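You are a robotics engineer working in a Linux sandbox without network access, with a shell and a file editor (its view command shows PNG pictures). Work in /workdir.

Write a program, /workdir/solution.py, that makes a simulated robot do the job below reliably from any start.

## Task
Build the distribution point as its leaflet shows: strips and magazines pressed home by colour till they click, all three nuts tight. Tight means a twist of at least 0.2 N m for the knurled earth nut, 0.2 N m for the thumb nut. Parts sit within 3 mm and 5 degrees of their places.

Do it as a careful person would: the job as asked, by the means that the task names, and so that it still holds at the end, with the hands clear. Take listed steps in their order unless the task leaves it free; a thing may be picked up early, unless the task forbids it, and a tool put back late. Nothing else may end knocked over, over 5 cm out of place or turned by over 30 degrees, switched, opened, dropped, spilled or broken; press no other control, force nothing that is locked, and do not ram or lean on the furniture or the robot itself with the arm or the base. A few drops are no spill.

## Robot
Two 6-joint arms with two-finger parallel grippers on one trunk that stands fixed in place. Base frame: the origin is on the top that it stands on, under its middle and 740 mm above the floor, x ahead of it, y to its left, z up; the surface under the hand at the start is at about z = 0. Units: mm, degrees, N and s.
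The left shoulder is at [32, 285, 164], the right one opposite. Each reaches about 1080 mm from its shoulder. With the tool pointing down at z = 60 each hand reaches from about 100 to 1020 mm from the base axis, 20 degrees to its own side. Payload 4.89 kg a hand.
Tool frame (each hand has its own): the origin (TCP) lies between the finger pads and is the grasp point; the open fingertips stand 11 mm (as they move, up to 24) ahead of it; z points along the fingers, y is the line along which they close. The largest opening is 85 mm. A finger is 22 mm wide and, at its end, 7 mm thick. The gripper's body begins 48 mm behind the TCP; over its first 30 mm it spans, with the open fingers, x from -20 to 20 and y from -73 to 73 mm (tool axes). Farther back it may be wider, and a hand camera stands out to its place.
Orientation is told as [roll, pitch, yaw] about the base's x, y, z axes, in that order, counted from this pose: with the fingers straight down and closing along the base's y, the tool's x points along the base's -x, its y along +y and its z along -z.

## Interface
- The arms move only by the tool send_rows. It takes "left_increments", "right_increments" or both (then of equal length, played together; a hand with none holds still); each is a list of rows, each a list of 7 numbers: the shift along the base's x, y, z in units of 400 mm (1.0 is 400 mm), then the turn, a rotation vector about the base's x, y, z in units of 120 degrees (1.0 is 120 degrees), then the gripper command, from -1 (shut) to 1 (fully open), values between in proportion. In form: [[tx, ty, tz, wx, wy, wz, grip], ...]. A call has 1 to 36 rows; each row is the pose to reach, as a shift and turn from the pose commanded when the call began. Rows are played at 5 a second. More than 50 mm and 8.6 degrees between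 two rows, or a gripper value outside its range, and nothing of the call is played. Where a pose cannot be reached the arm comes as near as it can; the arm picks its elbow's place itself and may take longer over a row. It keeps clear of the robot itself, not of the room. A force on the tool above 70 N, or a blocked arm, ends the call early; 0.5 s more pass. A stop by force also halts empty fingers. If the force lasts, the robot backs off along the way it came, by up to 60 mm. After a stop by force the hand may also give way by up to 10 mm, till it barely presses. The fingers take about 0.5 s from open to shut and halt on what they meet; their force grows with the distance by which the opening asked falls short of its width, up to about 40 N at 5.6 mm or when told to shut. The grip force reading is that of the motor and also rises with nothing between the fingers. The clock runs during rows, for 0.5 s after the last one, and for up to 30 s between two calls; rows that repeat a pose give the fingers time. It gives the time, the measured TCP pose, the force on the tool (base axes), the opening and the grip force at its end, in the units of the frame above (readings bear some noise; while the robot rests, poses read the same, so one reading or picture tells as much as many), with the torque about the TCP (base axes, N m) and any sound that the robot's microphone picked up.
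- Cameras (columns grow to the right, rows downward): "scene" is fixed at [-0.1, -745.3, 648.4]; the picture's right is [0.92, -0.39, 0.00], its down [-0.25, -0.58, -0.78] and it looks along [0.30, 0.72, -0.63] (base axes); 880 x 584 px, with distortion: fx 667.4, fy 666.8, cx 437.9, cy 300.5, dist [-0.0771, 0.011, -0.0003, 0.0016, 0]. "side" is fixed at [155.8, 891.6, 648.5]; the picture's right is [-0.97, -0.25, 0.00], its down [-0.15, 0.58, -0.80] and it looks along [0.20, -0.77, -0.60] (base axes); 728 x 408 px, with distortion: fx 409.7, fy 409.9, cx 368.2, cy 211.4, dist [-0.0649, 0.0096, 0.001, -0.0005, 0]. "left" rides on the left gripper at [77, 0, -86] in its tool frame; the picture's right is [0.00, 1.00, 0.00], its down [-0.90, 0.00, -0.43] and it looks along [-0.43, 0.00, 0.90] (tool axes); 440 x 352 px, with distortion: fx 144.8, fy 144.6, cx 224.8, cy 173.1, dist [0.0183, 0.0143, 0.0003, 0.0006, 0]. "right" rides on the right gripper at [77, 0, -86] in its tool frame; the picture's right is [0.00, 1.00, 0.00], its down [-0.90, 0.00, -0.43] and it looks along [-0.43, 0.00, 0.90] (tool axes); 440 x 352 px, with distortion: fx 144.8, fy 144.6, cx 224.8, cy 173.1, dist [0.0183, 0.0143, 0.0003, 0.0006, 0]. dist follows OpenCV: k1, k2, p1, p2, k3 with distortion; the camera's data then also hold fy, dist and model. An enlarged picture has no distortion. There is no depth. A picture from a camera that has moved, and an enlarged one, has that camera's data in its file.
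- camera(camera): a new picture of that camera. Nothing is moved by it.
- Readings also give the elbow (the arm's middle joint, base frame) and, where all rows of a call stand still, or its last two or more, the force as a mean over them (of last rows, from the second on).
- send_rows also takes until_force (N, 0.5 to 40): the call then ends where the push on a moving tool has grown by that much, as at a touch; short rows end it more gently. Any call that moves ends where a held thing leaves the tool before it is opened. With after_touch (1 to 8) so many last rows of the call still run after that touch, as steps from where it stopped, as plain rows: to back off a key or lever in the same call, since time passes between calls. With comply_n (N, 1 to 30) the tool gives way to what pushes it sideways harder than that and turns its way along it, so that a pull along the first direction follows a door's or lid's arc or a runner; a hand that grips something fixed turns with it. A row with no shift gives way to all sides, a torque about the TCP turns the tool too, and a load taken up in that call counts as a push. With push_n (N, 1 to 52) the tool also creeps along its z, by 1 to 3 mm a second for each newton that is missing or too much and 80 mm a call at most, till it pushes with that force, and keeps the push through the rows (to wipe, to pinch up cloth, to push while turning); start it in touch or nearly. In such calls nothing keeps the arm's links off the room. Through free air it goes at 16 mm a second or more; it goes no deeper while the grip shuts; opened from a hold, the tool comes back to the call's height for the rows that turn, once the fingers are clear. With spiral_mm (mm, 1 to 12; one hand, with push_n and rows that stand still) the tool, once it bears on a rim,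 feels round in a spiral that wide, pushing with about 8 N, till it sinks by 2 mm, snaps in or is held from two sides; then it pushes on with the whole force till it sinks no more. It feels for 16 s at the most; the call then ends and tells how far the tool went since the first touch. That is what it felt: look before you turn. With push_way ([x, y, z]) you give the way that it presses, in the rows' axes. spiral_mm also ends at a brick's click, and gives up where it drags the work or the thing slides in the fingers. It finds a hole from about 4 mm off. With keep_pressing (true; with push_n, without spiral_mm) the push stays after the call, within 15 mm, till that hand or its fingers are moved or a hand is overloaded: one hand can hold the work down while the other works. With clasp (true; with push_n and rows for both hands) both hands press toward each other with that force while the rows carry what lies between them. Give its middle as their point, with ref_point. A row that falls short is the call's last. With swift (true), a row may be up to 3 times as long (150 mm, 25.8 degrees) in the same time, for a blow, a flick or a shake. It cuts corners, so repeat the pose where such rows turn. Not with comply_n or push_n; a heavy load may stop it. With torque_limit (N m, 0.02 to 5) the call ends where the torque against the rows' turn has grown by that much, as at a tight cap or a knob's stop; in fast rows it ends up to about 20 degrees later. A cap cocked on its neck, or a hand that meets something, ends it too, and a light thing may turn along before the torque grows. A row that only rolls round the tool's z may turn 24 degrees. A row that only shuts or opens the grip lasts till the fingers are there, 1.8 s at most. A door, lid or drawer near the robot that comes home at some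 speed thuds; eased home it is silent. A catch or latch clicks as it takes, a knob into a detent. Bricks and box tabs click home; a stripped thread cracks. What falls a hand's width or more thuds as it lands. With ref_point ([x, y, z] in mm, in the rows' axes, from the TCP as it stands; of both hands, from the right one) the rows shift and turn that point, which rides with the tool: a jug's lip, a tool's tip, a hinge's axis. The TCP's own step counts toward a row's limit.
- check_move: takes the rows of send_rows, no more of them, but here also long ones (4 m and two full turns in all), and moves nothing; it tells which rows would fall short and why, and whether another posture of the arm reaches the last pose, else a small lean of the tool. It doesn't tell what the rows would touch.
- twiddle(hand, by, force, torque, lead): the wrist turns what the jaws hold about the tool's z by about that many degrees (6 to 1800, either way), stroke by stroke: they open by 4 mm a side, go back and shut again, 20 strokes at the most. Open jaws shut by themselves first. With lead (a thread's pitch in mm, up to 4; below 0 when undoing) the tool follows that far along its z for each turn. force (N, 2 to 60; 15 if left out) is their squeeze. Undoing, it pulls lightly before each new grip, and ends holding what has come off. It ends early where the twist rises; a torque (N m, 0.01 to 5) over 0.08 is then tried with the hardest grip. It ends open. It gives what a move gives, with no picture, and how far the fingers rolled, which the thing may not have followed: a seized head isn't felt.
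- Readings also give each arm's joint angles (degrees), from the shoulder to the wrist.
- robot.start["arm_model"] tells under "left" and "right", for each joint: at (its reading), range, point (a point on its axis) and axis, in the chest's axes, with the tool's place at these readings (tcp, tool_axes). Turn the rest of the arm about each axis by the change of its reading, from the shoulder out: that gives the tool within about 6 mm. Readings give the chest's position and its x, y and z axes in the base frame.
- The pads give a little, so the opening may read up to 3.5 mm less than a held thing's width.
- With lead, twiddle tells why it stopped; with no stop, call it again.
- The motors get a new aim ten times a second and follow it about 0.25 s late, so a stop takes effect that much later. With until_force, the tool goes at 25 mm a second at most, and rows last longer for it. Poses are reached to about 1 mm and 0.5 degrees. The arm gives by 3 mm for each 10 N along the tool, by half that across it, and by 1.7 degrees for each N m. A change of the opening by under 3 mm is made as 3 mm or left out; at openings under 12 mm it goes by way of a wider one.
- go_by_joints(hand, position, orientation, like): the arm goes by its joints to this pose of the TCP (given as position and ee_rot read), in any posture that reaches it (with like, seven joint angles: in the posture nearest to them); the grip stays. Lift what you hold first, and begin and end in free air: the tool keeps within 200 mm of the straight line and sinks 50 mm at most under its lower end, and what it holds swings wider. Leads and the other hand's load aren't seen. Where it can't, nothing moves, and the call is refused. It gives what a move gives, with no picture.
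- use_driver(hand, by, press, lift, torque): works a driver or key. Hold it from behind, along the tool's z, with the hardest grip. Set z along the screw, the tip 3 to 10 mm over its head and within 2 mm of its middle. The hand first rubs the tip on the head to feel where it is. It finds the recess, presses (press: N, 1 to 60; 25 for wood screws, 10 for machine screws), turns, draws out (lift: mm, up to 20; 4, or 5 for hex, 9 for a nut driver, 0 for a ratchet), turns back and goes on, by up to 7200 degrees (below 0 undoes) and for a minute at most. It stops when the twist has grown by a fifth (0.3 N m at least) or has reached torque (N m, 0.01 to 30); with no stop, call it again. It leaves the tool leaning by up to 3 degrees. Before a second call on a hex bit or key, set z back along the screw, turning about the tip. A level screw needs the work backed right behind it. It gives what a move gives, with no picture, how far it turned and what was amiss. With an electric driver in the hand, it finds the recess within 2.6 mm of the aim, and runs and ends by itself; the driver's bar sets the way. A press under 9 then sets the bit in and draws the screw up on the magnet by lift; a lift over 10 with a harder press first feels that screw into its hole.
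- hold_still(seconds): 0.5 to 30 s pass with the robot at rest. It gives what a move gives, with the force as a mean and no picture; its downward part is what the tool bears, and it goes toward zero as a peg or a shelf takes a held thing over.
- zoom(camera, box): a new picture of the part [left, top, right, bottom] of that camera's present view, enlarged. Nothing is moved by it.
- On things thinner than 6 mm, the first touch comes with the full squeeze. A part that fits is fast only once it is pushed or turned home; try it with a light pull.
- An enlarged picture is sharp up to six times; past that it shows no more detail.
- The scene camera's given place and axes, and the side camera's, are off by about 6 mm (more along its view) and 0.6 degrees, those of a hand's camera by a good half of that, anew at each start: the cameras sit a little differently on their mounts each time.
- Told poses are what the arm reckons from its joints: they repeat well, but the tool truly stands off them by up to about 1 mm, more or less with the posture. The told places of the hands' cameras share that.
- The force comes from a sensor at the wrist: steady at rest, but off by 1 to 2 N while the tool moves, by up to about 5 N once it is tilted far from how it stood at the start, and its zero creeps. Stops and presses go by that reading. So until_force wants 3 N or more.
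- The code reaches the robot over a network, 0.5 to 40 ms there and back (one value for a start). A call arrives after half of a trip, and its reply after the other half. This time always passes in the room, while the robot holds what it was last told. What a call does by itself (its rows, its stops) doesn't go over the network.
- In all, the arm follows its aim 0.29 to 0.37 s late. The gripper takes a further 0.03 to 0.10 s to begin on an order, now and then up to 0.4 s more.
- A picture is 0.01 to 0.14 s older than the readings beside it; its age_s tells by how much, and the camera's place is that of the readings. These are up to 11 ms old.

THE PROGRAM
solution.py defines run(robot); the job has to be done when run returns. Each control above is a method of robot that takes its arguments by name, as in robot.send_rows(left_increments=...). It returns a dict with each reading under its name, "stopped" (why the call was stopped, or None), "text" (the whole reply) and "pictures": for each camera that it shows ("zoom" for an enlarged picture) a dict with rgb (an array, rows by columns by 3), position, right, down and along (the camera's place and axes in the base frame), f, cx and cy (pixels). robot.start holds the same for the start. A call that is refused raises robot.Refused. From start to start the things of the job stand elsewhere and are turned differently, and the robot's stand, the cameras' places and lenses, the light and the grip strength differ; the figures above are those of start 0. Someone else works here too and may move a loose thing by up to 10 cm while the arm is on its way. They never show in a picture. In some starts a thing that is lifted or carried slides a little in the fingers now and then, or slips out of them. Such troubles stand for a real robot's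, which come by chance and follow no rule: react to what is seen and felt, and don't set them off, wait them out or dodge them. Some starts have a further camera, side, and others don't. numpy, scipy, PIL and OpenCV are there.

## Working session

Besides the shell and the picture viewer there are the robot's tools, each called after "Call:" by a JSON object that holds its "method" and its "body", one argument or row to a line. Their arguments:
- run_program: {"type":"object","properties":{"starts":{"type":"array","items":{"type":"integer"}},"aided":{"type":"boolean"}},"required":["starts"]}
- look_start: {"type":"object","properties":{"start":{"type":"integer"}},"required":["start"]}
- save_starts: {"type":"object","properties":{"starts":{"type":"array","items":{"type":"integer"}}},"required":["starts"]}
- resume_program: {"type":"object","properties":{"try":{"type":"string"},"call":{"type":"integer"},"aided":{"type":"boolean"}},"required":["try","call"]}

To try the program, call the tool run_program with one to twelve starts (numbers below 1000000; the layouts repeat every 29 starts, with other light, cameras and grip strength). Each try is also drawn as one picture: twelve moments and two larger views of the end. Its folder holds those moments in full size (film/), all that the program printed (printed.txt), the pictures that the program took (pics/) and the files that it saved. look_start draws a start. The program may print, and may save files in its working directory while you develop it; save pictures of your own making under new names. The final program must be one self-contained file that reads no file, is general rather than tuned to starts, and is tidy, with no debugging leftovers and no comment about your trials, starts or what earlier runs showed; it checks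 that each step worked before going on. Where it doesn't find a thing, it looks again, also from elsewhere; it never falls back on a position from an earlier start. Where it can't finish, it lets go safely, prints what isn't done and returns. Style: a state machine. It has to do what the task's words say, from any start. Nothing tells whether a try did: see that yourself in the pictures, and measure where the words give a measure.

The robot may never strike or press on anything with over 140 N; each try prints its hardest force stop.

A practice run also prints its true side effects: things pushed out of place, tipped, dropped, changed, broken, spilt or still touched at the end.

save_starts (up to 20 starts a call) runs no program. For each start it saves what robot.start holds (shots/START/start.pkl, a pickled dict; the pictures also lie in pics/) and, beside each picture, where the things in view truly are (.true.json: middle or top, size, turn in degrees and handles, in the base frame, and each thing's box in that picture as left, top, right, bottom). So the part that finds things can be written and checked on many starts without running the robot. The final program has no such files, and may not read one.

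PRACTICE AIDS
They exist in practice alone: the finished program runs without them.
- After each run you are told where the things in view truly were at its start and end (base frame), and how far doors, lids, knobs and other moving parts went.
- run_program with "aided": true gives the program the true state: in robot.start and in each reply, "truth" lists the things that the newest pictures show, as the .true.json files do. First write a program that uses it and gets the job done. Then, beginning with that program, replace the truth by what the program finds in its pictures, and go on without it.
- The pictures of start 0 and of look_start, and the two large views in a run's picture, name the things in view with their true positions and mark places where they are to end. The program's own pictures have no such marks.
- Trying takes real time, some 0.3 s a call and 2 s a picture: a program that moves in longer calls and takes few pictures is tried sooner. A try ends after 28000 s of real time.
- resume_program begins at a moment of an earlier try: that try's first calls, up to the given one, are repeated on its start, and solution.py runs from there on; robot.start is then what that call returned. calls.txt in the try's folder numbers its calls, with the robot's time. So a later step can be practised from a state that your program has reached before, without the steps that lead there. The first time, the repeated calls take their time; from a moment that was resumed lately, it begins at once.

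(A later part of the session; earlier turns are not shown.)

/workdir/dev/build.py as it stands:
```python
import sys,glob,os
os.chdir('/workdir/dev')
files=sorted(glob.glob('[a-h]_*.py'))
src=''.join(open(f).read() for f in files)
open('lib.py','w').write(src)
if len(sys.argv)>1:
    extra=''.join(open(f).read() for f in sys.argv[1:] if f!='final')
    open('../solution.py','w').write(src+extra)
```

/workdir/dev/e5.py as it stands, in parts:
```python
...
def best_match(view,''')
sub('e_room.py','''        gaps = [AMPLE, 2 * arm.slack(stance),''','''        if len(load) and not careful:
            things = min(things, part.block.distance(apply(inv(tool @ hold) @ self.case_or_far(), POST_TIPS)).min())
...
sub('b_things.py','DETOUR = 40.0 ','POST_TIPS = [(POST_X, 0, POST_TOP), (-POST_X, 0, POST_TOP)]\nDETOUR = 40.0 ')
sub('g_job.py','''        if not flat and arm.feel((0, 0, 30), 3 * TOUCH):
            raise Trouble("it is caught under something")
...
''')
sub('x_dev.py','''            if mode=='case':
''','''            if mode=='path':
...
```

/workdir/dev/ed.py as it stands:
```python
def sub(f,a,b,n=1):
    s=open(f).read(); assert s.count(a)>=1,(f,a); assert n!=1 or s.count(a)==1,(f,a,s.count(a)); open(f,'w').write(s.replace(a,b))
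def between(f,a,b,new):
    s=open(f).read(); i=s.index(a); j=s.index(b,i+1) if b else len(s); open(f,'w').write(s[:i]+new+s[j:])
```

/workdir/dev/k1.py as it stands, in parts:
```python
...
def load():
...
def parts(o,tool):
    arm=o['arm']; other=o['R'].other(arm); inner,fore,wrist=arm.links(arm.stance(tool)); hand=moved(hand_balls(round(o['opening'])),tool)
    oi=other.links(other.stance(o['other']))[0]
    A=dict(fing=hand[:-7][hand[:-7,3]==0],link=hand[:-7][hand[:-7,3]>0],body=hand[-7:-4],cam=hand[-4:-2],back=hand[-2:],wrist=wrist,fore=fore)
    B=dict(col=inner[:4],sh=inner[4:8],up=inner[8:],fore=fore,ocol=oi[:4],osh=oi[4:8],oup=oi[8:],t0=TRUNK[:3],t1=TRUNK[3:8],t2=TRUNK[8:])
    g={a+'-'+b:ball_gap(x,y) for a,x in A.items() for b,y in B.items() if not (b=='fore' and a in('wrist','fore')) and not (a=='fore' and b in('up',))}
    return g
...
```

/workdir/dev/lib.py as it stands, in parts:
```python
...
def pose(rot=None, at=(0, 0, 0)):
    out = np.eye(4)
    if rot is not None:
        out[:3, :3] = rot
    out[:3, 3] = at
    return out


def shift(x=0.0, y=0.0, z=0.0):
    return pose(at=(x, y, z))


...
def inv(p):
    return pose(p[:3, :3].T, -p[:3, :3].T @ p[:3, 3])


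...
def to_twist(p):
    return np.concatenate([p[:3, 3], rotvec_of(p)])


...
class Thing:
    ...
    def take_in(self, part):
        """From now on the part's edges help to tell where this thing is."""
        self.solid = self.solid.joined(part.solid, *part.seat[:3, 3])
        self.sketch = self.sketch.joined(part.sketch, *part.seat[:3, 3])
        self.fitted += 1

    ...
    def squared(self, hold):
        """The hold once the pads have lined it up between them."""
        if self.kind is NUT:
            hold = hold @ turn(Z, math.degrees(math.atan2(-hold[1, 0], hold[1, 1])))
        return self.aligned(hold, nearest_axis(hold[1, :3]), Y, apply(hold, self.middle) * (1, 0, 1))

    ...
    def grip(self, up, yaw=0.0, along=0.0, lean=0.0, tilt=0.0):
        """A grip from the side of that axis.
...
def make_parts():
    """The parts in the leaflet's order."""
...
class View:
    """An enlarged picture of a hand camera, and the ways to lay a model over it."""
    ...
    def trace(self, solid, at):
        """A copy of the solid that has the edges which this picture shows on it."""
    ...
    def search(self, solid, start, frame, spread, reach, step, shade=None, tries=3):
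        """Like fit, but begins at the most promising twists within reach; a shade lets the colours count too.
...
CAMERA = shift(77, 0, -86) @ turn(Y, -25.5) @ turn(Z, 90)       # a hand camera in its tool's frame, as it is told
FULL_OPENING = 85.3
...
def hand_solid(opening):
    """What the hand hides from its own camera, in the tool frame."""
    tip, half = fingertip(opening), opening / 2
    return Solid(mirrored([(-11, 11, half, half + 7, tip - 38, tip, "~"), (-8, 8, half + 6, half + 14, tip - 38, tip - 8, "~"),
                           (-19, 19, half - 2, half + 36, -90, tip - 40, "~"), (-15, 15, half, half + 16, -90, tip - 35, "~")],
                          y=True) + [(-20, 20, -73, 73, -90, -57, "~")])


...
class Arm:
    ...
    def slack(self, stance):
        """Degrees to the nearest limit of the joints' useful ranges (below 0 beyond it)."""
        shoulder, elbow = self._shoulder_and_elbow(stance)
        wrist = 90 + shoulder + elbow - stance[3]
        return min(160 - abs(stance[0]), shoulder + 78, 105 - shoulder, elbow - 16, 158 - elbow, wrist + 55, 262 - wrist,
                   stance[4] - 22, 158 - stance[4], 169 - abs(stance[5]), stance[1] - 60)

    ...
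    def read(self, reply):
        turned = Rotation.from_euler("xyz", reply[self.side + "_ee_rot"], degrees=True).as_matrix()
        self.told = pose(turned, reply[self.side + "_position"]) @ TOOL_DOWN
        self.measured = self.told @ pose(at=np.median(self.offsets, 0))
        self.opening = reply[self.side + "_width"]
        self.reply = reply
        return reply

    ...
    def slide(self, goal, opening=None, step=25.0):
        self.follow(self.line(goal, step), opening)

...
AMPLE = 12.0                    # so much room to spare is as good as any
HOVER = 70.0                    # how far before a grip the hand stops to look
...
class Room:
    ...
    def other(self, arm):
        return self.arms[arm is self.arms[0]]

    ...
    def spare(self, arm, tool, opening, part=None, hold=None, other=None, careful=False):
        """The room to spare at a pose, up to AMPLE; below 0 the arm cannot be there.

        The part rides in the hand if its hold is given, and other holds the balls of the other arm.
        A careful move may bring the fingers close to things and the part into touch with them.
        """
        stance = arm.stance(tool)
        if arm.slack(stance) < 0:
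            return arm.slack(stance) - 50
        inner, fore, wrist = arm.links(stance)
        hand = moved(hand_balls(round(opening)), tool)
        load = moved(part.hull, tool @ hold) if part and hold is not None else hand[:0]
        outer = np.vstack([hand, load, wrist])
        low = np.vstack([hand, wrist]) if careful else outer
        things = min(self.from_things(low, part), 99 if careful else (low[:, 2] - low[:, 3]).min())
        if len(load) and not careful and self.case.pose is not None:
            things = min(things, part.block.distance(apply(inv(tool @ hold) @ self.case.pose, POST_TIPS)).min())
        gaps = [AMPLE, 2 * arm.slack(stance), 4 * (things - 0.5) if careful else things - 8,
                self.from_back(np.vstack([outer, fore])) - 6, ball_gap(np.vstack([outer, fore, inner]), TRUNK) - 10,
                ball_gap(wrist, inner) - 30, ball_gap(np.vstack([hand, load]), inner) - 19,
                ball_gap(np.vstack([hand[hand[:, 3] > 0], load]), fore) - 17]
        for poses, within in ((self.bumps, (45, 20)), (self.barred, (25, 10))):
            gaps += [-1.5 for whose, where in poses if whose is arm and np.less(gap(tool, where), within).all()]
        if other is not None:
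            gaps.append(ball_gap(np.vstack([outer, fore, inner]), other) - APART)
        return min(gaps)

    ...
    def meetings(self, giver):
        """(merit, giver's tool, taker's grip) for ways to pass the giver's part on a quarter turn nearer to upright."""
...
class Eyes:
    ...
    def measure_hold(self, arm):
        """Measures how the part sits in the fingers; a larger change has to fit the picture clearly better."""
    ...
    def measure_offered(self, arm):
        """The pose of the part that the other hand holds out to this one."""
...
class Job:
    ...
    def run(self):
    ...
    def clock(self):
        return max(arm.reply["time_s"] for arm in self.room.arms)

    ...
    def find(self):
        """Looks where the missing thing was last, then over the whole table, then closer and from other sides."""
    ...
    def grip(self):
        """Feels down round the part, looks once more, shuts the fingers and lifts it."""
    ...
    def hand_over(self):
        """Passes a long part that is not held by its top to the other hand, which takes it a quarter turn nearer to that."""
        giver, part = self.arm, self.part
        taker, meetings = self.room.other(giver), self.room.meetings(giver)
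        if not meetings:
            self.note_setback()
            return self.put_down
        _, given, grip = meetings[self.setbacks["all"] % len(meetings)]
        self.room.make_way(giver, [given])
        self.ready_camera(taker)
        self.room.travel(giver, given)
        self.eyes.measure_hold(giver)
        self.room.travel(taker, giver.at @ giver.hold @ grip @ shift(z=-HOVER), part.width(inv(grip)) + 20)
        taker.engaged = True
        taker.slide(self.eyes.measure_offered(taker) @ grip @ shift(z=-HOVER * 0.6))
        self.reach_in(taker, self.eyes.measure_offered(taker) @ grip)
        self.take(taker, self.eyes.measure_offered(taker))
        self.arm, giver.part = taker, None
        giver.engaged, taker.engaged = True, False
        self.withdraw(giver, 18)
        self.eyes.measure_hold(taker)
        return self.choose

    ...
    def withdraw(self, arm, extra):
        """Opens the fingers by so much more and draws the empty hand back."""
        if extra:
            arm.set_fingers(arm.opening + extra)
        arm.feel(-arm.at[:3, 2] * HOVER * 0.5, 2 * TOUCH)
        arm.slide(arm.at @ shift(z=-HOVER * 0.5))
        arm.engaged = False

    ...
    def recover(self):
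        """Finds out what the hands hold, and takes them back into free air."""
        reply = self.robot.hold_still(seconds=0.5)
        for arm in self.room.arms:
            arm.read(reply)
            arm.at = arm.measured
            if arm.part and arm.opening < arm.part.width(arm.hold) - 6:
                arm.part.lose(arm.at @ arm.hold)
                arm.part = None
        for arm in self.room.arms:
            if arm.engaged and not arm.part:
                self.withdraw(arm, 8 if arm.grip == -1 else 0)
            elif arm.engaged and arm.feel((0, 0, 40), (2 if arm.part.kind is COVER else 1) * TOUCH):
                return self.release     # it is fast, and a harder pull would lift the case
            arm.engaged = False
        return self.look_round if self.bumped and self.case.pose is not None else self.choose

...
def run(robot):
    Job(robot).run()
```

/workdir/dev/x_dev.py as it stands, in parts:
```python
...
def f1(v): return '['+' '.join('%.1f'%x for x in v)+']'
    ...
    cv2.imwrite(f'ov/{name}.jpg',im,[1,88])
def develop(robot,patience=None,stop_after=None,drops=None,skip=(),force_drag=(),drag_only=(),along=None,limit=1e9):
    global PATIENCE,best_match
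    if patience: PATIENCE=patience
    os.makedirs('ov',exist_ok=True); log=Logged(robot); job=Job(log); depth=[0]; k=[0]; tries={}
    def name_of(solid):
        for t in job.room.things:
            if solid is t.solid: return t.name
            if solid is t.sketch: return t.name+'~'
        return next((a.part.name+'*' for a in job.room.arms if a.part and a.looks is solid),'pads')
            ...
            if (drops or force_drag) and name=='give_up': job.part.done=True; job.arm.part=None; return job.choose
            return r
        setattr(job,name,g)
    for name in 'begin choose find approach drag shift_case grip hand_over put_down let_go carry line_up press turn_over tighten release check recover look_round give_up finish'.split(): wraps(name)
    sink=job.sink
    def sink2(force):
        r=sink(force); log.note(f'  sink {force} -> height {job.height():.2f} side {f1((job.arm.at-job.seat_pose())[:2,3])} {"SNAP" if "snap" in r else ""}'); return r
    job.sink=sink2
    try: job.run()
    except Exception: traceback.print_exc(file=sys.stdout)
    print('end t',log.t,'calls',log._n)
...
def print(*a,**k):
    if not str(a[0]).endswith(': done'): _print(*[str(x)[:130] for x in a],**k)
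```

View /tmp/g.png

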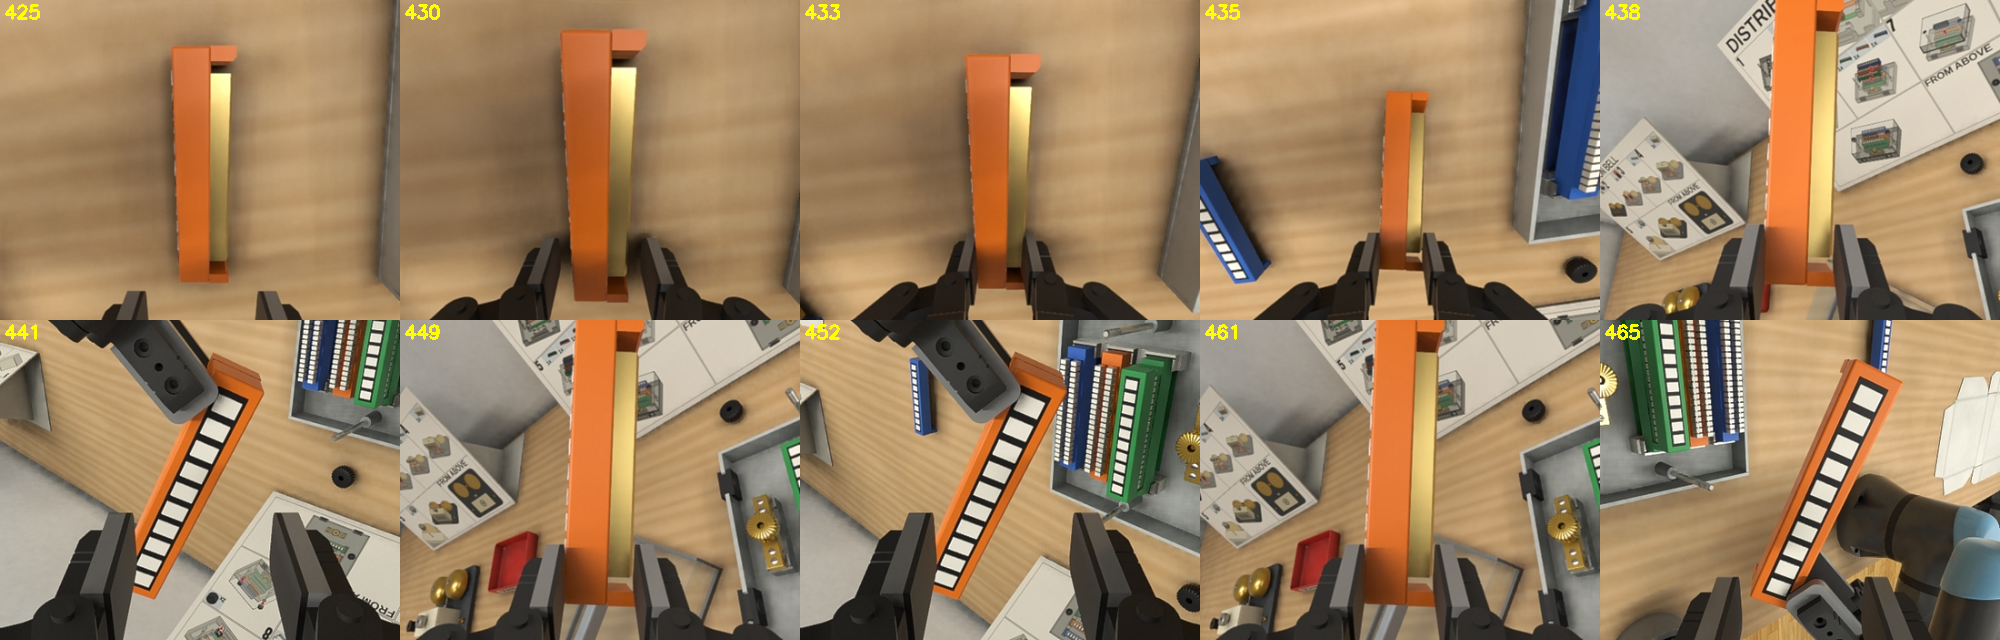

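```bash
cd /workdir/runs; for f in 02[0-9]_*/log.txt 030_*/log.txt; do grep -a -A60 "STATE hand_over" $f | grep -a "STATE\|TROUBLE" | awk -v f=$f '/STATE hand_over/{print f, $0; n=1; next} n>0{print "      ->", substr($0,1,150); n--}'; done | cut -c1-190 | tail -120
```

```text
022_start27/log.txt ## STATE hand_over green magazine left t=641 call=410 way=(125, 44) hold=[-1.1 0.1 0.5 0.4 0.7 -0.1]
      -> ## STATE choose green magazine right t=668 call=427 way=(125, 44) HOLD=[-7.3 0.0 31.3 179.9 -0.1 1.7]
023_start16/log.txt ## STATE hand_over green strip right t=575 call=358 way=(275, 47) hold=[-0.2 -0.1 0.4 -0.2 0.1 -0.4]
      -> ## STATE choose green strip left t=598 call=374 way=(275, 47) HOLD=[-8.4 0.0 27.1 -179.8 -0.2 -0.4]
023_start16/log.txt ## STATE hand_over blue strip right t=678 call=432 way=(250, 47) hold=[0.3 -0.2 -0.5 -0.3 -0.1 0.0]
      -> ## STATE choose blue strip left t=707 call=449 way=(250, 47) HOLD=[-7.9 0.0 26.5 -0.2 179.2 -0.4]
023_start16/log.txt ## STATE hand_over green magazine right t=760 call=483 way=(250, 44) hold=[0.4 -0.3 -0.0 -0.6 0.0 -0.2]
      -> ## STATE choose green magazine left t=789 call=500 way=(250, 44) HOLD=[-8.2 -0.0 30.6 -0.1 179.8 0.1]
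023_start56/log.txt ## STATE hand_over orange strip right t=457 call=271 way=(100, 47) hold=[-0.1 -0.2 0.2 -0.2 0.2 0.1]
      -> ## STATE choose orange strip left t=480 call=287 way=(100, 47) HOLD=[8.7 0.1 28.7 179.8 0.1 -1.4]
023_start56/log.txt ## STATE hand_over green magazine left t=560 call=344 way=(250, 44) hold=[1.2 0.2 0.1 0.4 -0.4 -0.5]
      -> ## STATE choose green magazine right t=583 call=360 way=(250, 44) HOLD=[-8.4 0.0 30.1 -0.1 179.8 -0.2]
025_start33/log.txt ## STATE hand_over green strip left t=503 call=289 way=(125, 47) hold=[-0.4 -0.2 0.3 -0.2 -0.0 -0.2]
      -> ## STATE choose green strip right t=523 call=305 way=(125, 47) HOLD=[7.4 -0.0 27.8 0.2 180.0 -0.1]
025_start33/log.txt ## STATE hand_over orange strip right t=564 call=339 way=(100, 47) hold=[-0.2 -0.3 0.3 0.0 0.2 -0.1]
      -> ## STATE choose orange strip left t=586 call=355 way=(100, 47) HOLD=[8.9 0.0 26.6 -179.7 0.2 1.3]
025_start33/log.txt ## STATE hand_over green magazine right t=682 call=420 way=(250, 44) hold=[-0.5 -0.3 0.2 -0.5 -0.3 0.2]
      -> ## STATE choose green magazine left t=710 call=437 way=(250, 44) HOLD=[-7.8 -0.2 30.2 0.0 179.0 0.4]
025_start45/log.txt ## STATE hand_over green strip right t=630 call=361 way=(250, 47) hold=[0.4 0.1 0.1 -0.0 -0.0 0.2]
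      -> ## STATE choose green strip left t=653 call=377 way=(250, 47) HOLD=[9.5 -0.0 27.0 -179.7 0.3 3.5]
025_start45/log.txt ## STATE hand_over blue strip right t=771 call=463 way=(250, 47) hold=[-0.3 -0.3 -0.3 -0.4 0.1 0.1]
      -> ## STATE choose blue strip left t=800 call=480 way=(250, 47) HOLD=[-7.5 -0.1 27.1 -0.2 179.4 -0.5]
025_start45/log.txt ## STATE hand_over green magazine right t=881 call=533 way=(100, 44) hold=[0.7 0.0 -0.3 0.5 -0.0 -0.1]
      -> ## STATE choose green magazine left t=906 call=549 way=(100, 44) HOLD=[-7.8 -0.0 30.6 0.1 179.0 0.1]
025_start48/log.txt ## STATE hand_over orange strip left t=509 call=279 way=(100, 47) hold=[0.6 -0.1 0.4 0.1 0.3 -0.0]
      -> ## STATE choose orange strip right t=531 call=295 way=(100, 47) HOLD=[-7.3 0.1 26.4 0.2 179.9 -0.0]
025_start48/log.txt ## STATE hand_over green magazine right t=637 call=379 way=(100, 44) hold=[-0.3 -0.3 -0.8 -0.5 -0.2 0.1]
      -> ## STATE choose green magazine left t=661 call=395 way=(100, 44) HOLD=[9.1 -0.0 29.6 179.7 0.1 0.0]
025_start48/log.txt ## STATE hand_over blue magazine right t=753 call=458 way=(105, 44) hold=[-0.1 0.3 0.1 0.5 0.0 -0.1]
      -> ## STATE choose blue magazine left t=777 call=474 way=(105, 44) HOLD=[-1.2 0.0 30.4 -0.2 -179.0 0.4]
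028_start30/log.txt ## STATE hand_over orange strip left t=429 call=251 way=(250, 47) hold=[-0.4 0.0 0.2 -0.0 -0.2 0.0]
      -> ## STATE choose orange strip right t=455 call=267 way=(250, 47) HOLD=[-7.3 0.1 26.4 0.2 179.7 -0.1]
028_start30/log.txt ## STATE hand_over green magazine right t=537 call=328 way=(100, 44) hold=[-0.0 0.2 0.2 0.4 -0.0 -0.0]
      -> ## STATE choose green magazine left t=558 call=344 way=(100, 44) HOLD=[-9.0 0.0 30.3 -0.0 179.1 -0.2]
028_start35/log.txt ## STATE hand_over green magazine right t=572 call=332 way=(280, 44) hold=[0.4 0.3 -0.8 0.2 -0.1 -0.4]
      -> ## STATE choose green magazine left t=595 call=348 way=(280, 44) HOLD=[-1.2 -0.1 29.7 -179.6 -0.0 1.4]
028_start77/log.txt ## STATE hand_over orange strip left t=482 call=262 way=(250, 47) hold=[0.5 0.1 -0.4 0.2 0.1 0.1]
      -> ## STATE choose orange strip right t=503 call=278 way=(250, 47) HOLD=[-8.4 0.0 26.6 0.3 179.0 0.3]
028_start77/log.txt ## STATE hand_over green magazine right t=583 call=339 way=(250, 44) hold=[-0.6 0.3 0.2 0.7 -0.2 -0.0]
      -> ## STATE choose green magazine left t=608 call=355 way=(250, 44) HOLD=[8.0 -0.0 29.8 -180.0 -0.3 -0.1]
028_start77/log.txt ## STATE hand_over blue magazine right t=693 call=417 way=(105, 44) hold=[0.4 0.4 0.1 0.6 0.0 -0.2]
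      -> ## STATE choose blue magazine left t=717 call=433 way=(105, 44) HOLD=[-0.9 -0.1 30.7 0.1 -179.1 -0.1]
028_start78/log.txt ## STATE hand_over orange strip right t=579 call=318 way=(270, 47) hold=[0.1 -0.0 -0.2 -0.3 0.2 -0.3]
      -> ## STATE choose orange strip left t=602 call=334 way=(270, 47) HOLD=[3.6 0.0 27.4 0.1 -180.0 -0.0]
028_start78/log.txt ## STATE hand_over green magazine right t=686 call=396 way=(250, 44) hold=[0.2 -0.4 0.1 -0.6 0.1 0.0]
      -> ## STATE choose green magazine left t=714 call=413 way=(250, 44) HOLD=[-7.9 -0.0 30.8 0.1 179.9 0.2]
029_start36/log.txt ## STATE hand_over green strip left t=394 call=224 way=(250, 47) hold=[0.0 0.2 0.7 0.3 -0.2 -0.1]
      -> ## STATE choose green strip right t=420 call=240 way=(250, 47) HOLD=[-7.2 -0.1 26.1 -0.3 -180.0 -0.4]
029_start36/log.txt ## STATE hand_over orange strip right t=463 call=272 way=(100, 47) hold=[0.1 -0.2 0.5 0.2 0.3 0.2]
      -> ## STATE choose orange strip left t=484 call=288 way=(100, 47) HOLD=[8.5 -0.2 26.2 -179.6 -0.1 -0.3]
029_start36/log.txt ## STATE hand_over blue strip left t=581 call=355 way=(250, 47) hold=[0.4 0.0 0.3 -0.1 -0.2 -0.1]
      -> ## STATE choose blue strip right t=605 call=371 way=(250, 47) HOLD=[-8.1 -0.1 26.5 -0.1 -179.5 -0.5]
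029_start36/log.txt ## STATE hand_over green magazine left t=657 call=405 way=(250, 44) hold=[-0.4 -0.2 0.0 -0.6 -0.0 -0.3]
      -> ## STATE choose green magazine right t=682 call=421 way=(250, 44) HOLD=[7.4 -0.0 30.1 179.9 -0.1 0.2]
029_start37/log.txt ## STATE hand_over blue strip right t=576 call=351 way=(100, 47) hold=[0.2 -0.3 0.3 0.0 0.1 -0.4]
      -> ## STATE choose blue strip left t=600 call=368 way=(100, 47) HOLD=[9.1 0.2 26.1 -179.9 -0.1 3.2]
029_start37/log.txt ## STATE hand_over green magazine right t=650 call=406 way=(100, 44) hold=[0.0 -0.2 -0.7 -0.0 0.1 0.1]
      -> ## STATE choose green magazine left t=674 call=422 way=(100, 44) HOLD=[7.7 -0.1 31.2 -179.7 -0.2 -0.6]
029_start37/log.txt ## STATE hand_over blue magazine left t=763 call=487 way=(100, 44) hold=[-0.4 -0.3 0.1 -0.2 0.1 0.1]
      -> ## STATE choose blue magazine right t=788 call=503 way=(100, 44) HOLD=[-8.1 -0.0 30.2 -0.1 179.6 -0.1]
029_start38/log.txt ## STATE hand_over orange strip right t=548 call=325 way=(100, 47) hold=[0.3 -0.1 -0.4 0.1 0.3 0.1]
      -> ## STATE choose orange strip left t=568 call=341 way=(100, 47) HOLD=[7.3 0.2 28.2 -179.9 0.2 0.1]
029_start38/log.txt ## STATE hand_over green magazine left t=647 call=402 way=(250, 44) hold=[-0.3 0.4 -0.1 0.6 0.1 -0.1]
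      -> ## STATE choose green magazine right t=670 call=418 way=(250, 44) HOLD=[-6.8 -0.0 30.5 -0.2 -178.3 0.1]
029_start39/log.txt ## STATE hand_over green magazine left t=530 call=305 way=(250, 44) hold=[1.5 -0.5 -1.4 -0.5 1.3 -0.1]
      -> ## STATE choose green magazine right t=556 call=321 way=(250, 44) HOLD=[9.2 -0.0 31.0 179.9 -0.2 0.9]
029_start40/log.txt ## STATE hand_over orange strip left t=514 call=315 way=(250, 47) hold=[-0.1 0.1 0.4 0.1 -0.2 0.4]
      -> ## STATE choose orange strip right t=537 call=331 way=(250, 47) HOLD=[-8.2 0.1 26.3 0.2 179.1 0.3]
029_start40/log.txt ## STATE hand_over blue strip right t=583 call=364 way=(250, 47) hold=[-0.2 -0.2 0.3 -0.1 -0.2 0.0]
      -> ## STATE choose blue strip left t=609 call=381 way=(250, 47) HOLD=[-7.2 0.1 27.5 -0.1 -179.5 0.9]
029_start40/log.txt ## STATE hand_over orange magazine left t=707 call=449 way=(250, 44) hold=[-0.5 0.3 -0.5 0.3 0.4 0.1]
      -> ## STATE choose orange magazine right t=729 call=465 way=(250, 44) HOLD=[-7.6 -0.0 30.1 0.1 179.5 -0.1]
029_start40/log.txt ## STATE hand_over blue magazine right t=780 call=498 way=(280, 44) hold=[0.4 0.4 0.3 0.7 -0.1 -0.1]
      -> ## STATE choose blue magazine left t=803 call=514 way=(280, 44) HOLD=[-0.7 -0.1 30.3 -180.0 0.1 0.6]
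029_start41/log.txt ## STATE hand_over orange strip left t=522 call=313 way=(250, 47) hold=[-0.1 0.1 0.0 0.2 0.2 0.1]
      -> ## STATE choose orange strip right t=545 call=329 way=(250, 47) HOLD=[-7.7 0.0 27.7 0.2 179.7 0.2]
029_start41/log.txt ## STATE hand_over green magazine right t=627 call=393 way=(100, 44) hold=[0.0 0.0 -0.2 0.1 0.1 -0.0]
      -> ## STATE choose green magazine left t=649 call=409 way=(100, 44) HOLD=[-7.3 -0.1 30.1 0.2 -179.1 -0.1]
029_start41/log.txt ## STATE hand_over orange magazine left t=693 call=444 way=(250, 44) hold=[0.3 0.3 0.2 0.3 0.1 0.2]
      -> ## STATE choose orange magazine right t=714 call=460 way=(250, 44) HOLD=[-8.1 -0.0 30.3 -0.2 179.5 0.1]
029_start42/log.txt ## STATE hand_over green strip right t=400 call=235 way=(100, 47) hold=[0.8 -0.1 -0.4 0.0 -0.5 0.4]
      -> ## TROUBLE in hand_over: the hand did not get to it
029_start42/log.txt ## STATE hand_over green strip right t=423 call=247 way=(100, 47) hold=[0.6 -0.2 -0.4 0.0 -0.3 0.4]
      -> ## TROUBLE in hand_over: the hand did not get to it
029_start42/log.txt ## STATE hand_over green strip right t=443 call=261 way=(100, 47) hold=[0.6 -0.2 -0.3 -0.0 -0.3 0.2]
      -> ## TROUBLE in hand_over: the hand did not get to it
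029_start42/log.txt ## STATE hand_over green strip right t=464 call=275 way=(100, 47) hold=[0.6 -0.3 -0.3 -0.0 -0.3 0.2]
      -> ## TROUBLE in hand_over: the hand did not get to it
029_start42/log.txt ## STATE hand_over green strip right t=489 call=290 way=(100, 47) hold=[0.6 -0.3 -0.3 -0.0 -0.3 0.1]
      -> ## TROUBLE in hand_over: the hand did not get to it
029_start42/log.txt ## STATE hand_over green strip right t=518 call=306 way=(100, 47) hold=[0.6 -0.3 -0.3 -0.1 -0.3 0.0]
      -> ## STATE choose green strip left t=549 call=326 way=(100, 47) HOLD=[-7.0 -0.0 26.1 0.1 179.9 -0.2]
029_start43/log.txt ## STATE hand_over orange strip left t=471 call=278 way=(250, 47) hold=[-0.7 -0.1 0.3 -0.1 -0.0 0.0]
      -> ## STATE choose orange strip right t=494 call=294 way=(250, 47) HOLD=[7.8 -0.1 24.8 179.3 0.1 -1.4]
029_start43/log.txt ## STATE hand_over green magazine right t=574 call=356 way=(100, 44) hold=[-0.2 -0.3 0.6 -0.3 0.1 0.3]
      -> ## STATE choose green magazine left t=605 call=374 way=(100, 44) HOLD=[7.9 0.1 30.0 179.8 0.2 0.6]
030_start102/log.txt ## STATE hand_over orange strip left t=437 call=257 way=(250, 47) hold=[-0.1 0.2 -0.5 0.4 -0.3 -0.2]
      -> ## STATE choose orange strip right t=460 call=273 way=(250, 47) HOLD=[-7.8 -0.0 26.1 0.2 179.7 0.6]
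030_start102/log.txt ## STATE hand_over blue strip right t=501 call=305 way=(100, 47) hold=[-0.1 0.0 -0.2 -0.1 0.0 0.1]
      -> ## STATE choose blue strip left t=523 call=321 way=(100, 47) HOLD=[-8.0 0.1 25.6 -0.0 179.5 -0.4]
030_start102/log.txt ## STATE hand_over green magazine right t=569 call=355 way=(275, 44) hold=[0.3 -0.4 0.2 -0.4 -0.2 -0.0]
      -> ## STATE choose green magazine left t=597 call=372 way=(275, 44) HOLD=[7.0 0.1 30.3 -0.2 179.7 0.1]
030_start104/log.txt ## STATE hand_over orange strip right t=420 call=250 way=(100, 47) hold=[0.4 -0.2 0.4 -0.2 -0.1 -0.3]
      -> ## STATE choose orange strip left t=441 call=266 way=(100, 47) HOLD=[-7.5 -0.0 25.8 -0.1 -179.8 -0.1]
030_start104/log.txt ## STATE hand_over blue strip left t=480 call=297 way=(250, 47) hold=[0.5 -0.0 -0.2 -0.1 -0.1 0.1]
      -> ## STATE choose blue strip right t=502 call=313 way=(250, 47) HOLD=[-8.7 -0.2 27.3 -0.2 179.4 0.1]
030_start104/log.txt ## STATE hand_over green magazine left t=556 call=348 way=(250, 44) hold=[0.1 -0.3 -0.2 -0.8 -0.1 -0.3]
      -> ## STATE choose green magazine right t=579 call=364 way=(250, 44) HOLD=[8.1 -0.3 30.4 -179.6 0.2 0.5]
030_start104/log.txt ## STATE hand_over orange magazine right t=624 call=396 way=(100, 44) hold=[0.5 -0.4 0.3 -0.1 0.2 -0.1]
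      -> ## STATE choose orange magazine left t=647 call=412 way=(100, 44) HOLD=[7.7 -0.0 30.9 179.9 0.1 1.5]
030_start105/log.txt ## STATE hand_over blue strip right t=552 call=327 way=(100, 47) hold=[0.6 -0.0 0.7 -0.1 0.3 0.3]
      -> ## STATE choose blue strip left t=573 call=343 way=(100, 47) HOLD=[-7.3 -0.1 25.7 -0.1 179.4 -0.4]
030_start105/log.txt ## STATE hand_over green magazine right t=619 call=376 way=(115, 44) hold=[0.3 -0.6 -0.1 -0.5 -0.1 0.1]
      -> ## STATE choose green magazine left t=646 call=393 way=(115, 44) HOLD=[-2.8 0.0 28.6 179.9 -0.0 0.5]
030_start108/log.txt ## STATE hand_over orange strip left t=540 call=323 way=(250, 47) hold=[-0.2 0.0 0.0 -0.0 -0.3 -0.1]
      -> ## STATE choose orange strip right t=565 call=339 way=(250, 47) HOLD=[-7.0 -0.2 27.8 0.1 -179.9 -0.1]
030_start108/log.txt ## STATE hand_over blue strip right t=610 call=371 way=(100, 47) hold=[-0.2 -0.1 -0.1 -0.1 0.1 0.3]
      -> ## STATE choose blue strip left t=633 call=387 way=(100, 47) HOLD=[-7.8 -0.1 26.2 -0.1 179.3 -0.7]
030_start108/log.txt ## STATE hand_over green magazine left t=676 call=418 way=(250, 44) hold=[-0.8 -0.3 0.7 -0.6 -0.5 -0.1]
      -> ## STATE choose green magazine right t=699 call=434 way=(250, 44) HOLD=[6.3 -0.2 31.1 -179.9 0.0 -0.9]
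```

```bash
cd /workdir/dev; sed -n 1,94p b_things.py; grep -n "def search" -A42 c_vision.py
```

```text
# ------------------------------------------------------------------------------------------------ things
# Each thing's frame has its origin under its middle as it stands upright, x along its length.

ROW_Y = {"green": -12.0, "orange": 26.0, "blue": 64.0}     # the strips' rows across the case
STUD_Y, POST_X, SLOT_X = -60.0, 87.0, 65.0
FLOOR, WALL_TOP, STUD_TOP, POST_TOP, COVER_TOP = 4.5, 31.0, 45.0, 98.0, 54.0
POST_TIPS = [(POST_X, 0, POST_TOP), (-POST_X, 0, POST_TOP)]
DETOUR = 40.0       # the cost of a grip after which a part has to be set down as it lay
HAND_GAP = 46.0     # between two hands along a part that both hold
HANDLE = (-34.45, 34.45, -6.7, 6.7, COVER_TOP, 74.3)


def case_solid(colour, fine):
    boxes = [(-106, 106, -94, 94, 0, FLOOR, "grey"), (-106, 106, 90.1, 94, 0, WALL_TOP, "grey"),
             (-53, 53, -94, -90.1, 0, WALL_TOP, "grey"), (-106, 106, -94, -90.1, 0, 11.1, "grey"),
             (-35.8, 35.8, STUD_Y - 10.3, STUD_Y + 10.3, 1, 20.7, "grey")]
    boxes += mirrored([(102.1, 106, -94, 94, 0, WALL_TOP, "grey"), (77, 106, -94, -90.1, 0, WALL_TOP, "grey"),
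                       (52.35, 65.7, -27.8, 80, 1, 20.9, "grey")], x=True)
    boxes += [(-52, 52, y - 7, y + 7, 3, FLOOR, stripe) for stripe, y in ROW_Y.items()]
    cylinders = [(0, STUD_Y, 3, 10, STUD_TOP - 1.2, "brass")]
    for x in (POST_X, -POST_X):
        cylinders += [(x, 0, 2.9, 20, POST_TOP - 1.6, "grey"), (x, 0, 6, 1, 29.4, "grey")]
    if fine:
        boxes += mirrored([(52.6, 66.1, y - 13.5, y + 13.5, 19, 29.4, "grey~") for y in ROW_Y.values()], x=True)
        boxes += mirrored([(24, 34.5, STUD_Y + s * 7, STUD_Y + s * 10.5, 10, 25, "grey~") for s in (1, -1)], x=True)
    return Solid(boxes, cylinders, spacing=3.0)


def strip_solid(colour, fine):
    boxes = [(-62, 62, -10, 10, 0, 19.8, colour)] + mirrored([(-52, 52, 3, 9, 19, 24.6, colour)], y=True)
    return Solid(boxes + mirrored([(-51.3, 51.3, 3, 9, 24.5, 31.4, "white")], y=True), spacing=1.5)


def magazine_solid(colour, fine):
    boxes = [(-57.75, 57.75, -10.95, 10.95, 10.7, 27.4, colour), (-48, 48, -2.6, 2.6, 1.6, 11, "brass"),
             (-46.7, 46.7, -1.5, 1.5, 0.1, 11, "brass")]
    boxes += mirrored([(52.2, 57.75, -10.95, 10.95, 0, 11, colour)], x=True)
    if fine:
        boxes += [(-53, 53, -6.45, 6.45, 27, 27.8, "black")]
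        boxes += [(10.4 * i - 50.55, 10.4 * i - 43.05, -5.15, 5.15, 27, 28.5, "white") for i in range(10)]
    else:
        boxes += [(-52, 52, -6, 6, 27, 28, "white")]
    return Solid(boxes, spacing=1.5)


def bar_solid(colour, fine):
    screws = (-30, -21, 21, 30)
    boxes = [(-35.75, 35.75, -6.85, 6.85, 0, 12, colour)] + [(x - 1.5, x + 1.5, -6.9, 6.9, 4.5, 7.5, "black~") for x in screws]
    return Solid(boxes, [(x, 0, 2.95, 11, 12.1, "white") for x in screws], [(0, 0, z, 3.8) for z in (-0.2, 12)], spacing=1.0)


def grommet_solid(colour, fine):
    boxes = mirrored([(-15.9, 15.9, 2.55, 7.45, 0, 19.2, colour)], y=True) + [(-11.6, 11.6, -4, 4, 0, 19.2, colour)]
    return Solid(boxes, spacing=1.0)


def nut_solid(colour, fine):
    cylinders = [(0, 0, 13, 5.3, 15.4, colour), (0, 0, 8, 0, 6, colour)]
    return Solid(cylinders=cylinders, rings=[(0, 0, z, 3.3) for z in (-0.3, 15.9)], spacing=1.0)


def cover_solid(colour, fine):
    """The cover's opaque parts: its rim, corner posts, handle and the rings round its holes."""
    boxes = mirrored([(102.8, 106.25, -94.25, 94.25, 0, 7.8, colour)], x=True)
    boxes += mirrored([(-106.25, 106.25, 90.8, 94.25, 0, 7.8, colour)], y=True)
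    boxes += mirrored([(102.8, 106.25, 90.8, 94.25, 0, COVER_TOP, colour)], x=True, y=True)
    rings = [(x, 0, COVER_TOP + 0.1, r) for x in (POST_X, -POST_X) for r in (3.9, 9.35)]
    return Solid(boxes + [(*HANDLE, colour)], rings=rings, spacing=2.0)


@dataclasses.dataclass(frozen=True)
class Kind:
    """What all things of one kind have in common."""
    name: str
    solid: typing.Callable      # makes its shape from a colour, in fine or in coarse detail
    patch: tuple                # by which it is noticed from above: length, width, height, and breadth of its border
    rests: tuple = ((0, 0, 1),)     # its own axes that may point up as it lies on the table
    width: float = 0.0          # between the fingers, as it stands upright
    tips: float = 3.0           # how far over its underside the fingertips stay
    entry: float = 0.0          # how far over its seat it first meets the case
    inside: float = 0.0         # how far over its seat it is surely past that rim
    push: float = 10.0          # the force that takes it home
    snaps: bool = False         # it clicks home, and is long enough for two hands


FACES = ((0, 0, 1), (0, 1, 0), (0, -1, 0), (0, 0, -1))
CASE = Kind("case", case_solid, (212, 188, 10, 9))
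COVER = Kind("cover", cover_solid, CASE.patch, width=14, tips=59, entry=14, inside=5)
BAR = Kind("bar", bar_solid, (72, 15, 8, 8), FACES, width=14, tips=2, entry=23, inside=2)
NUT = Kind("nut", nut_solid, (24, 24, 9, 12), ((0, 0, 1), (1, 0, 0), (0, 0, -1)), width=26, tips=4, entry=11, inside=8.5)
GROMMET = Kind("grommet", grommet_solid, (32, 17, 11, 9), ((0, 0, 1), (0, 1, 0), (1, 0, 0)), width=15, entry=20, inside=14, push=18)
STRIP = Kind("strip", strip_solid, (120, 24, 16, 12), FACES, width=20, entry=9, inside=4.5, push=32, snaps=True)
MAGAZINE = Kind("magazine", magazine_solid, STRIP.patch, FACES, width=22, tips=6, entry=11, inside=5, push=32, snaps=True)
242:    def search(self, solid, start, frame, spread, reach, step, shade=None, tries=3):
243-        """Like fit, but begins at the most promising twists within reach; a shade lets the colours count too.
244-
245-        Gives the pose and how well it fits (1 at best).
246-        """
247-        twists, coarse = twists_within(reach, step), max(step[:2])
248-        blur = max(0.8, 0.4 * coarse * self.scale(apply(start, solid.bounds.mean(0))))
249-        field = cv2.GaussianBlur(self.edge_field, (0, 0), blur)
250-        scores = np.full(len(twists), -1.0)
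251-        for turned in np.unique(twists[:, 3:], axis=0):
252-            members, middle = (twists[:, 3:] == turned).all(1), np.r_[0, 0, 0, turned]
253-            at, shifts = twisted(start, frame, middle), twists[members] - middle
254-            points, normals = self.outline(solid, at, 2)
255-            if len(points) < 12:
256-                continue
257-            keep = slice(None, None, 1 + len(points) // 250)
258-            wanted = np.c_[normals[keep, 0] ** 2 - normals[keep, 1] ** 2, 2 * normals[keep, 0] * normals[keep, 1]]
259-            scores[members] = (sample(field, self.project_twisted(points[keep], frame, shifts)) * wanted).sum(2).mean(1)
260-            if shade:
261-                points, shades, weights, _ = self.surface(solid, at, shade, 500)
262-                scores[members] += self.shades[(shades, *self.indices(self.project_twisted(points, frame, shifts)))] @ weights
263-        results = []
264-        for _ in range(min(tries, len(twists))):
265-            best = twists[scores.argmax()]
266-            at, share = self.fit(solid, start, frame, spread, coarse, best)
267-            results.append((at, (share + self.likeness(solid, at, shade)[0]) / 2 if shade else share))
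268-            scores[(np.abs(twists - best) < 1.5 * np.array(step)).all(1)] = -2
269-        return max(results, key=lambda result: result[1])
```

```bash
cd /workdir/dev; mkdir -p v1_src; cp [a-g]_*.py v1_src/; cat > /tmp/e.py <<'E'
from ed import *
sub('g_job.py','''        taker, meetings = self.room.other(giver), self.room.meetings(giver)
        if not meetings:
''','''        taker, meetings = self.room.other(giver), self.room.meetings(giver)
        if not meetings or self.setbacks["hold"] > 1:
''')
sub('g_job.py','''        taker.engaged = True
        taker.slide(self.eyes.measure_offered(taker) @ grip @ shift(z=-HOVER * 0.6))
''','''        offered = self.eyes.measure_offered(taker)
        taker.engaged = True
        taker.slide(offered @ grip @ shift(z=-HOVER * 0.6))
''')
sub('g_job.py','''            if arm.engaged and not arm.part:
                self.withdraw(''','''            if arm.engaged and not arm.part:
                arm.engaged = False     # if the straight way back is barred, a route is planned from where it ends
                self.withdraw(''')
sub('e_room.py','''        if arm.slack(stance) < 0:
            return arm.slack(stance) - 50
''','''        if arm.slack(stance) < -AMPLE:
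            return arm.slack(stance) - 50
''')
sub('x_dev.py',"along=None,limit=1e9):","along=None,limit=1e9,prepare=None):")
sub('x_dev.py',"    try: job.run()\n","    try:\n        if prepare: prepare(job)\n        job.run()\n")
E
PYTHONPATH=. python3 /tmp/e.py; python3 build.py; diff final_v1.py lib.py; grep -n "" ../runs/032_start115/calls.txt | sed -n 392,400p
```

```text
1152c1152
<         if arm.slack(stance) < 0:
---
>         if arm.slack(stance) < -AMPLE:
1964c1964
<         if not meetings:
---
>         if not meetings or self.setbacks["hold"] > 1:
1972a1973
>         offered = self.eyes.measure_offered(taker)
1974c1975
<         taker.slide(self.eyes.measure_offered(taker) @ grip @ shift(z=-HOVER * 0.6))
---
>         taker.slide(offered @ grip @ shift(z=-HOVER * 0.6))
2153a2155
>                 arm.engaged = False     # if the straight way back is barred, a route is planned from where it ends
392:392 592.7 s send_rows
393:393 596.3 s send_rows
394:394 596.3 s zoom
395:395 597.5 s send_rows
396:396 599.1 s send_rows
397:397 599.1 s zoom
398:398 600.8 s send_rows
399:399 600.8 s zoom
400:400 601.9 s check_move
```

Call:
{"method": "save_starts", "body": {
  "starts": [115]
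}}

```text
shots/115: start.pkl, pics/000_scene.true.json, pics/000_right.true.json, pics/000_left.true.json, pics/000_side.true.json
```

```bash
cd /workdir/dev; python3 - <<'E'
import json
for c in ('scene','side'):
    t=json.load(open(f'../shots/115/pics/000_{c}.true.json'))
    for x in (t if isinstance(t,list) else t.get('things',t)):
        if 'case' in str(x)[:60] : print(str(x)[:300])
E
cat > x_r115.py <<'E'

def run(robot):
    import json
    now=robot.start; robot.start=pickle.load(open('/workdir/shots/115/start.pkl','rb'))
    def pic(n):
        p=json.load(open(f'/workdir/runs/032_start115/pics/{n}_zoom.json')); p['rgb']=cv2.imread(f'/workdir/runs/032_start115/pics/{n}_zoom.png')[:,:,::-1].copy(); return p
    def prepare(job):
        room=job.room; R,L=room.arms; reply=job.robot.hold_still(seconds=0.5)
        for a in room.arms: a.read(reply); a.at=a.measured; a.grip=2*a.opening/FULL_OPENING-1
        R.grip=-1.0
        for p in room.parts[:8]: p.done=p.seated=p.tight=True; job.case.take_in(p)
        part=job.part=room.parts[8]; job.arm=R; R.part=part; job.begun=job.clock()
        view=View(pic(433),np.eye(4)); tool=view.pose@inv(CAMERA); best=[]
        for up in ((0,1,0),(0,-1,0)):
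            for yaw in (0,180):
                for al in (38,-38):
                    at,q=view.search(part.solid,tool@inv(part.grip(np.array(up,float),yaw,al)),tool,(3,3,1,0.5,0.5,0.5),(4.5,4.5,0,0,0,0),(1.5,)*6,'orange'); best.append((q,at))
        q,at=max(best,key=lambda b:b[0]); R.hold=part.squared(inv(tool)@at); R.looks=view.trace(part.solid,at); print('hold',q,f1(to_twist(R.hold)))
        job.eyes.measure_hold(R); print('hold now',f1(to_twist(R.hold)))
        R.slide(shift(z=200)@R.at)
        job.find()
        print([(t.name,t.pose is not None) for t in room.things if not t.done])
        job.begin=lambda:job.choose
    develop(robot,prepare=prepare)
E
python3 build.py x_dev.py x_r115.py; python3 - <<'E'
import sys; sys.path.insert(0,'/workdir/dev')
from lib import *
import json
def pic(n):
    p=json.load(open(f'/workdir/runs/032_start115/pics/{n}_zoom.json')); p['rgb']=cv2.imread(f'/workdir/runs/032_start115/pics/{n}_zoom.png')[:,:,::-1].copy(); return p
np.set_printoptions(precision=1,suppress=True)
part=make_parts()[8]; print(part.name)
view=View(pic(433),np.eye(4)); tool=view.pose@inv(CAMERA); best=[]
for up in ((0,1,0),(0,-1,0)):
    for yaw in (0,180):
        for al in (38,-38):
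            at,q=view.search(part.solid,tool@inv(part.grip(np.array(up,float),yaw,al)),tool,(3,3,1,0.5,0.5,0.5),(4.5,4.5,0,0,0,0),(1.5,)*6,'orange'); best.append((q,at)); print(up,yaw,al,round(q,2),(inv(at)@tool)[:3,3])
q,at=max(best,key=lambda b:b[0]); hold=inv(tool)@at
v=View(pic(435),np.eye(4)); t=v.pose@inv(CAMERA); v.screens=[(hand_solid(27),t)]
for tries in (3,10):
  a,q=v.search(part.solid,t@hold,t@shift(z=12),(12,.8,12,.5,20,.5),(16,0,20,0,60,0),(2,2,2,1,4,1),'orange',tries); print(q,to_twist(inv(t)@a@inv(hold)))
E
```

```text
{'name': 'distribution case', 'centre': [301.0, -45.0, 49.0], 'size': [212.0, 188.0, 98.0], 'yaw': 179.0, 'tilt': 0, 'foot_top_z': [0.0, 98.0], 'box': [338, 212, 426, 299]}
{'name': 'case cover', 'centre': [244.0, 214.0, 38.0], 'size': [212.0, 188.0, 76.0], 'yaw': 149.0, 'tilt': 0, 'foot_top_z': [0.0, 76.0], 'box': [222, 161, 336, 233]}
{'name': 'distribution case', 'centre': [301.0, -45.0, 49.0], 'size': [212.0, 188.0, 98.0], 'yaw': 179.0, 'tilt': 0, 'foot_top_z': [0.0, 98.0], 'box': [334, 221, 422, 280]}
{'name': 'case cover', 'centre': [244.0, 214.0, 38.0], 'size': [212.0, 188.0, 76.0], 'yaw': 149.0, 'tilt': 0, 'foot_top_z': [0.0, 76.0], 'box': [342, 273, 469, 386]}
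orange magazine
(0, 1, 0) 0 38 0.81 [36.4 19.9 13.3]
(0, 1, 0) 0 -38 0.41 [-37.   16.3  13.2]
(0, 1, 0) 180 38 0.34 [37.9 14.4 17.3]
(0, 1, 0) 180 -38 0.39 [-36.6  16.3  16.2]
(0, -1, 0) 0 38 0.39 [ 36.4 -16.4  16.2]
(0, -1, 0) 0 -38 0.34 [-37.9 -14.5  17.3]
(0, -1, 0) 180 38 0.4 [ 37.  -16.3  13.2]
(0, -1, 0) 180 -38 0.81 [-36.4 -19.9  13.3]
0.7284915659411115 [  9.5   0.2  23.5  -0.9 -41.2   0.1]
0.8845621386631717 [  7.9   0.3  22.2  -0.4 -29.1   1.6]
```

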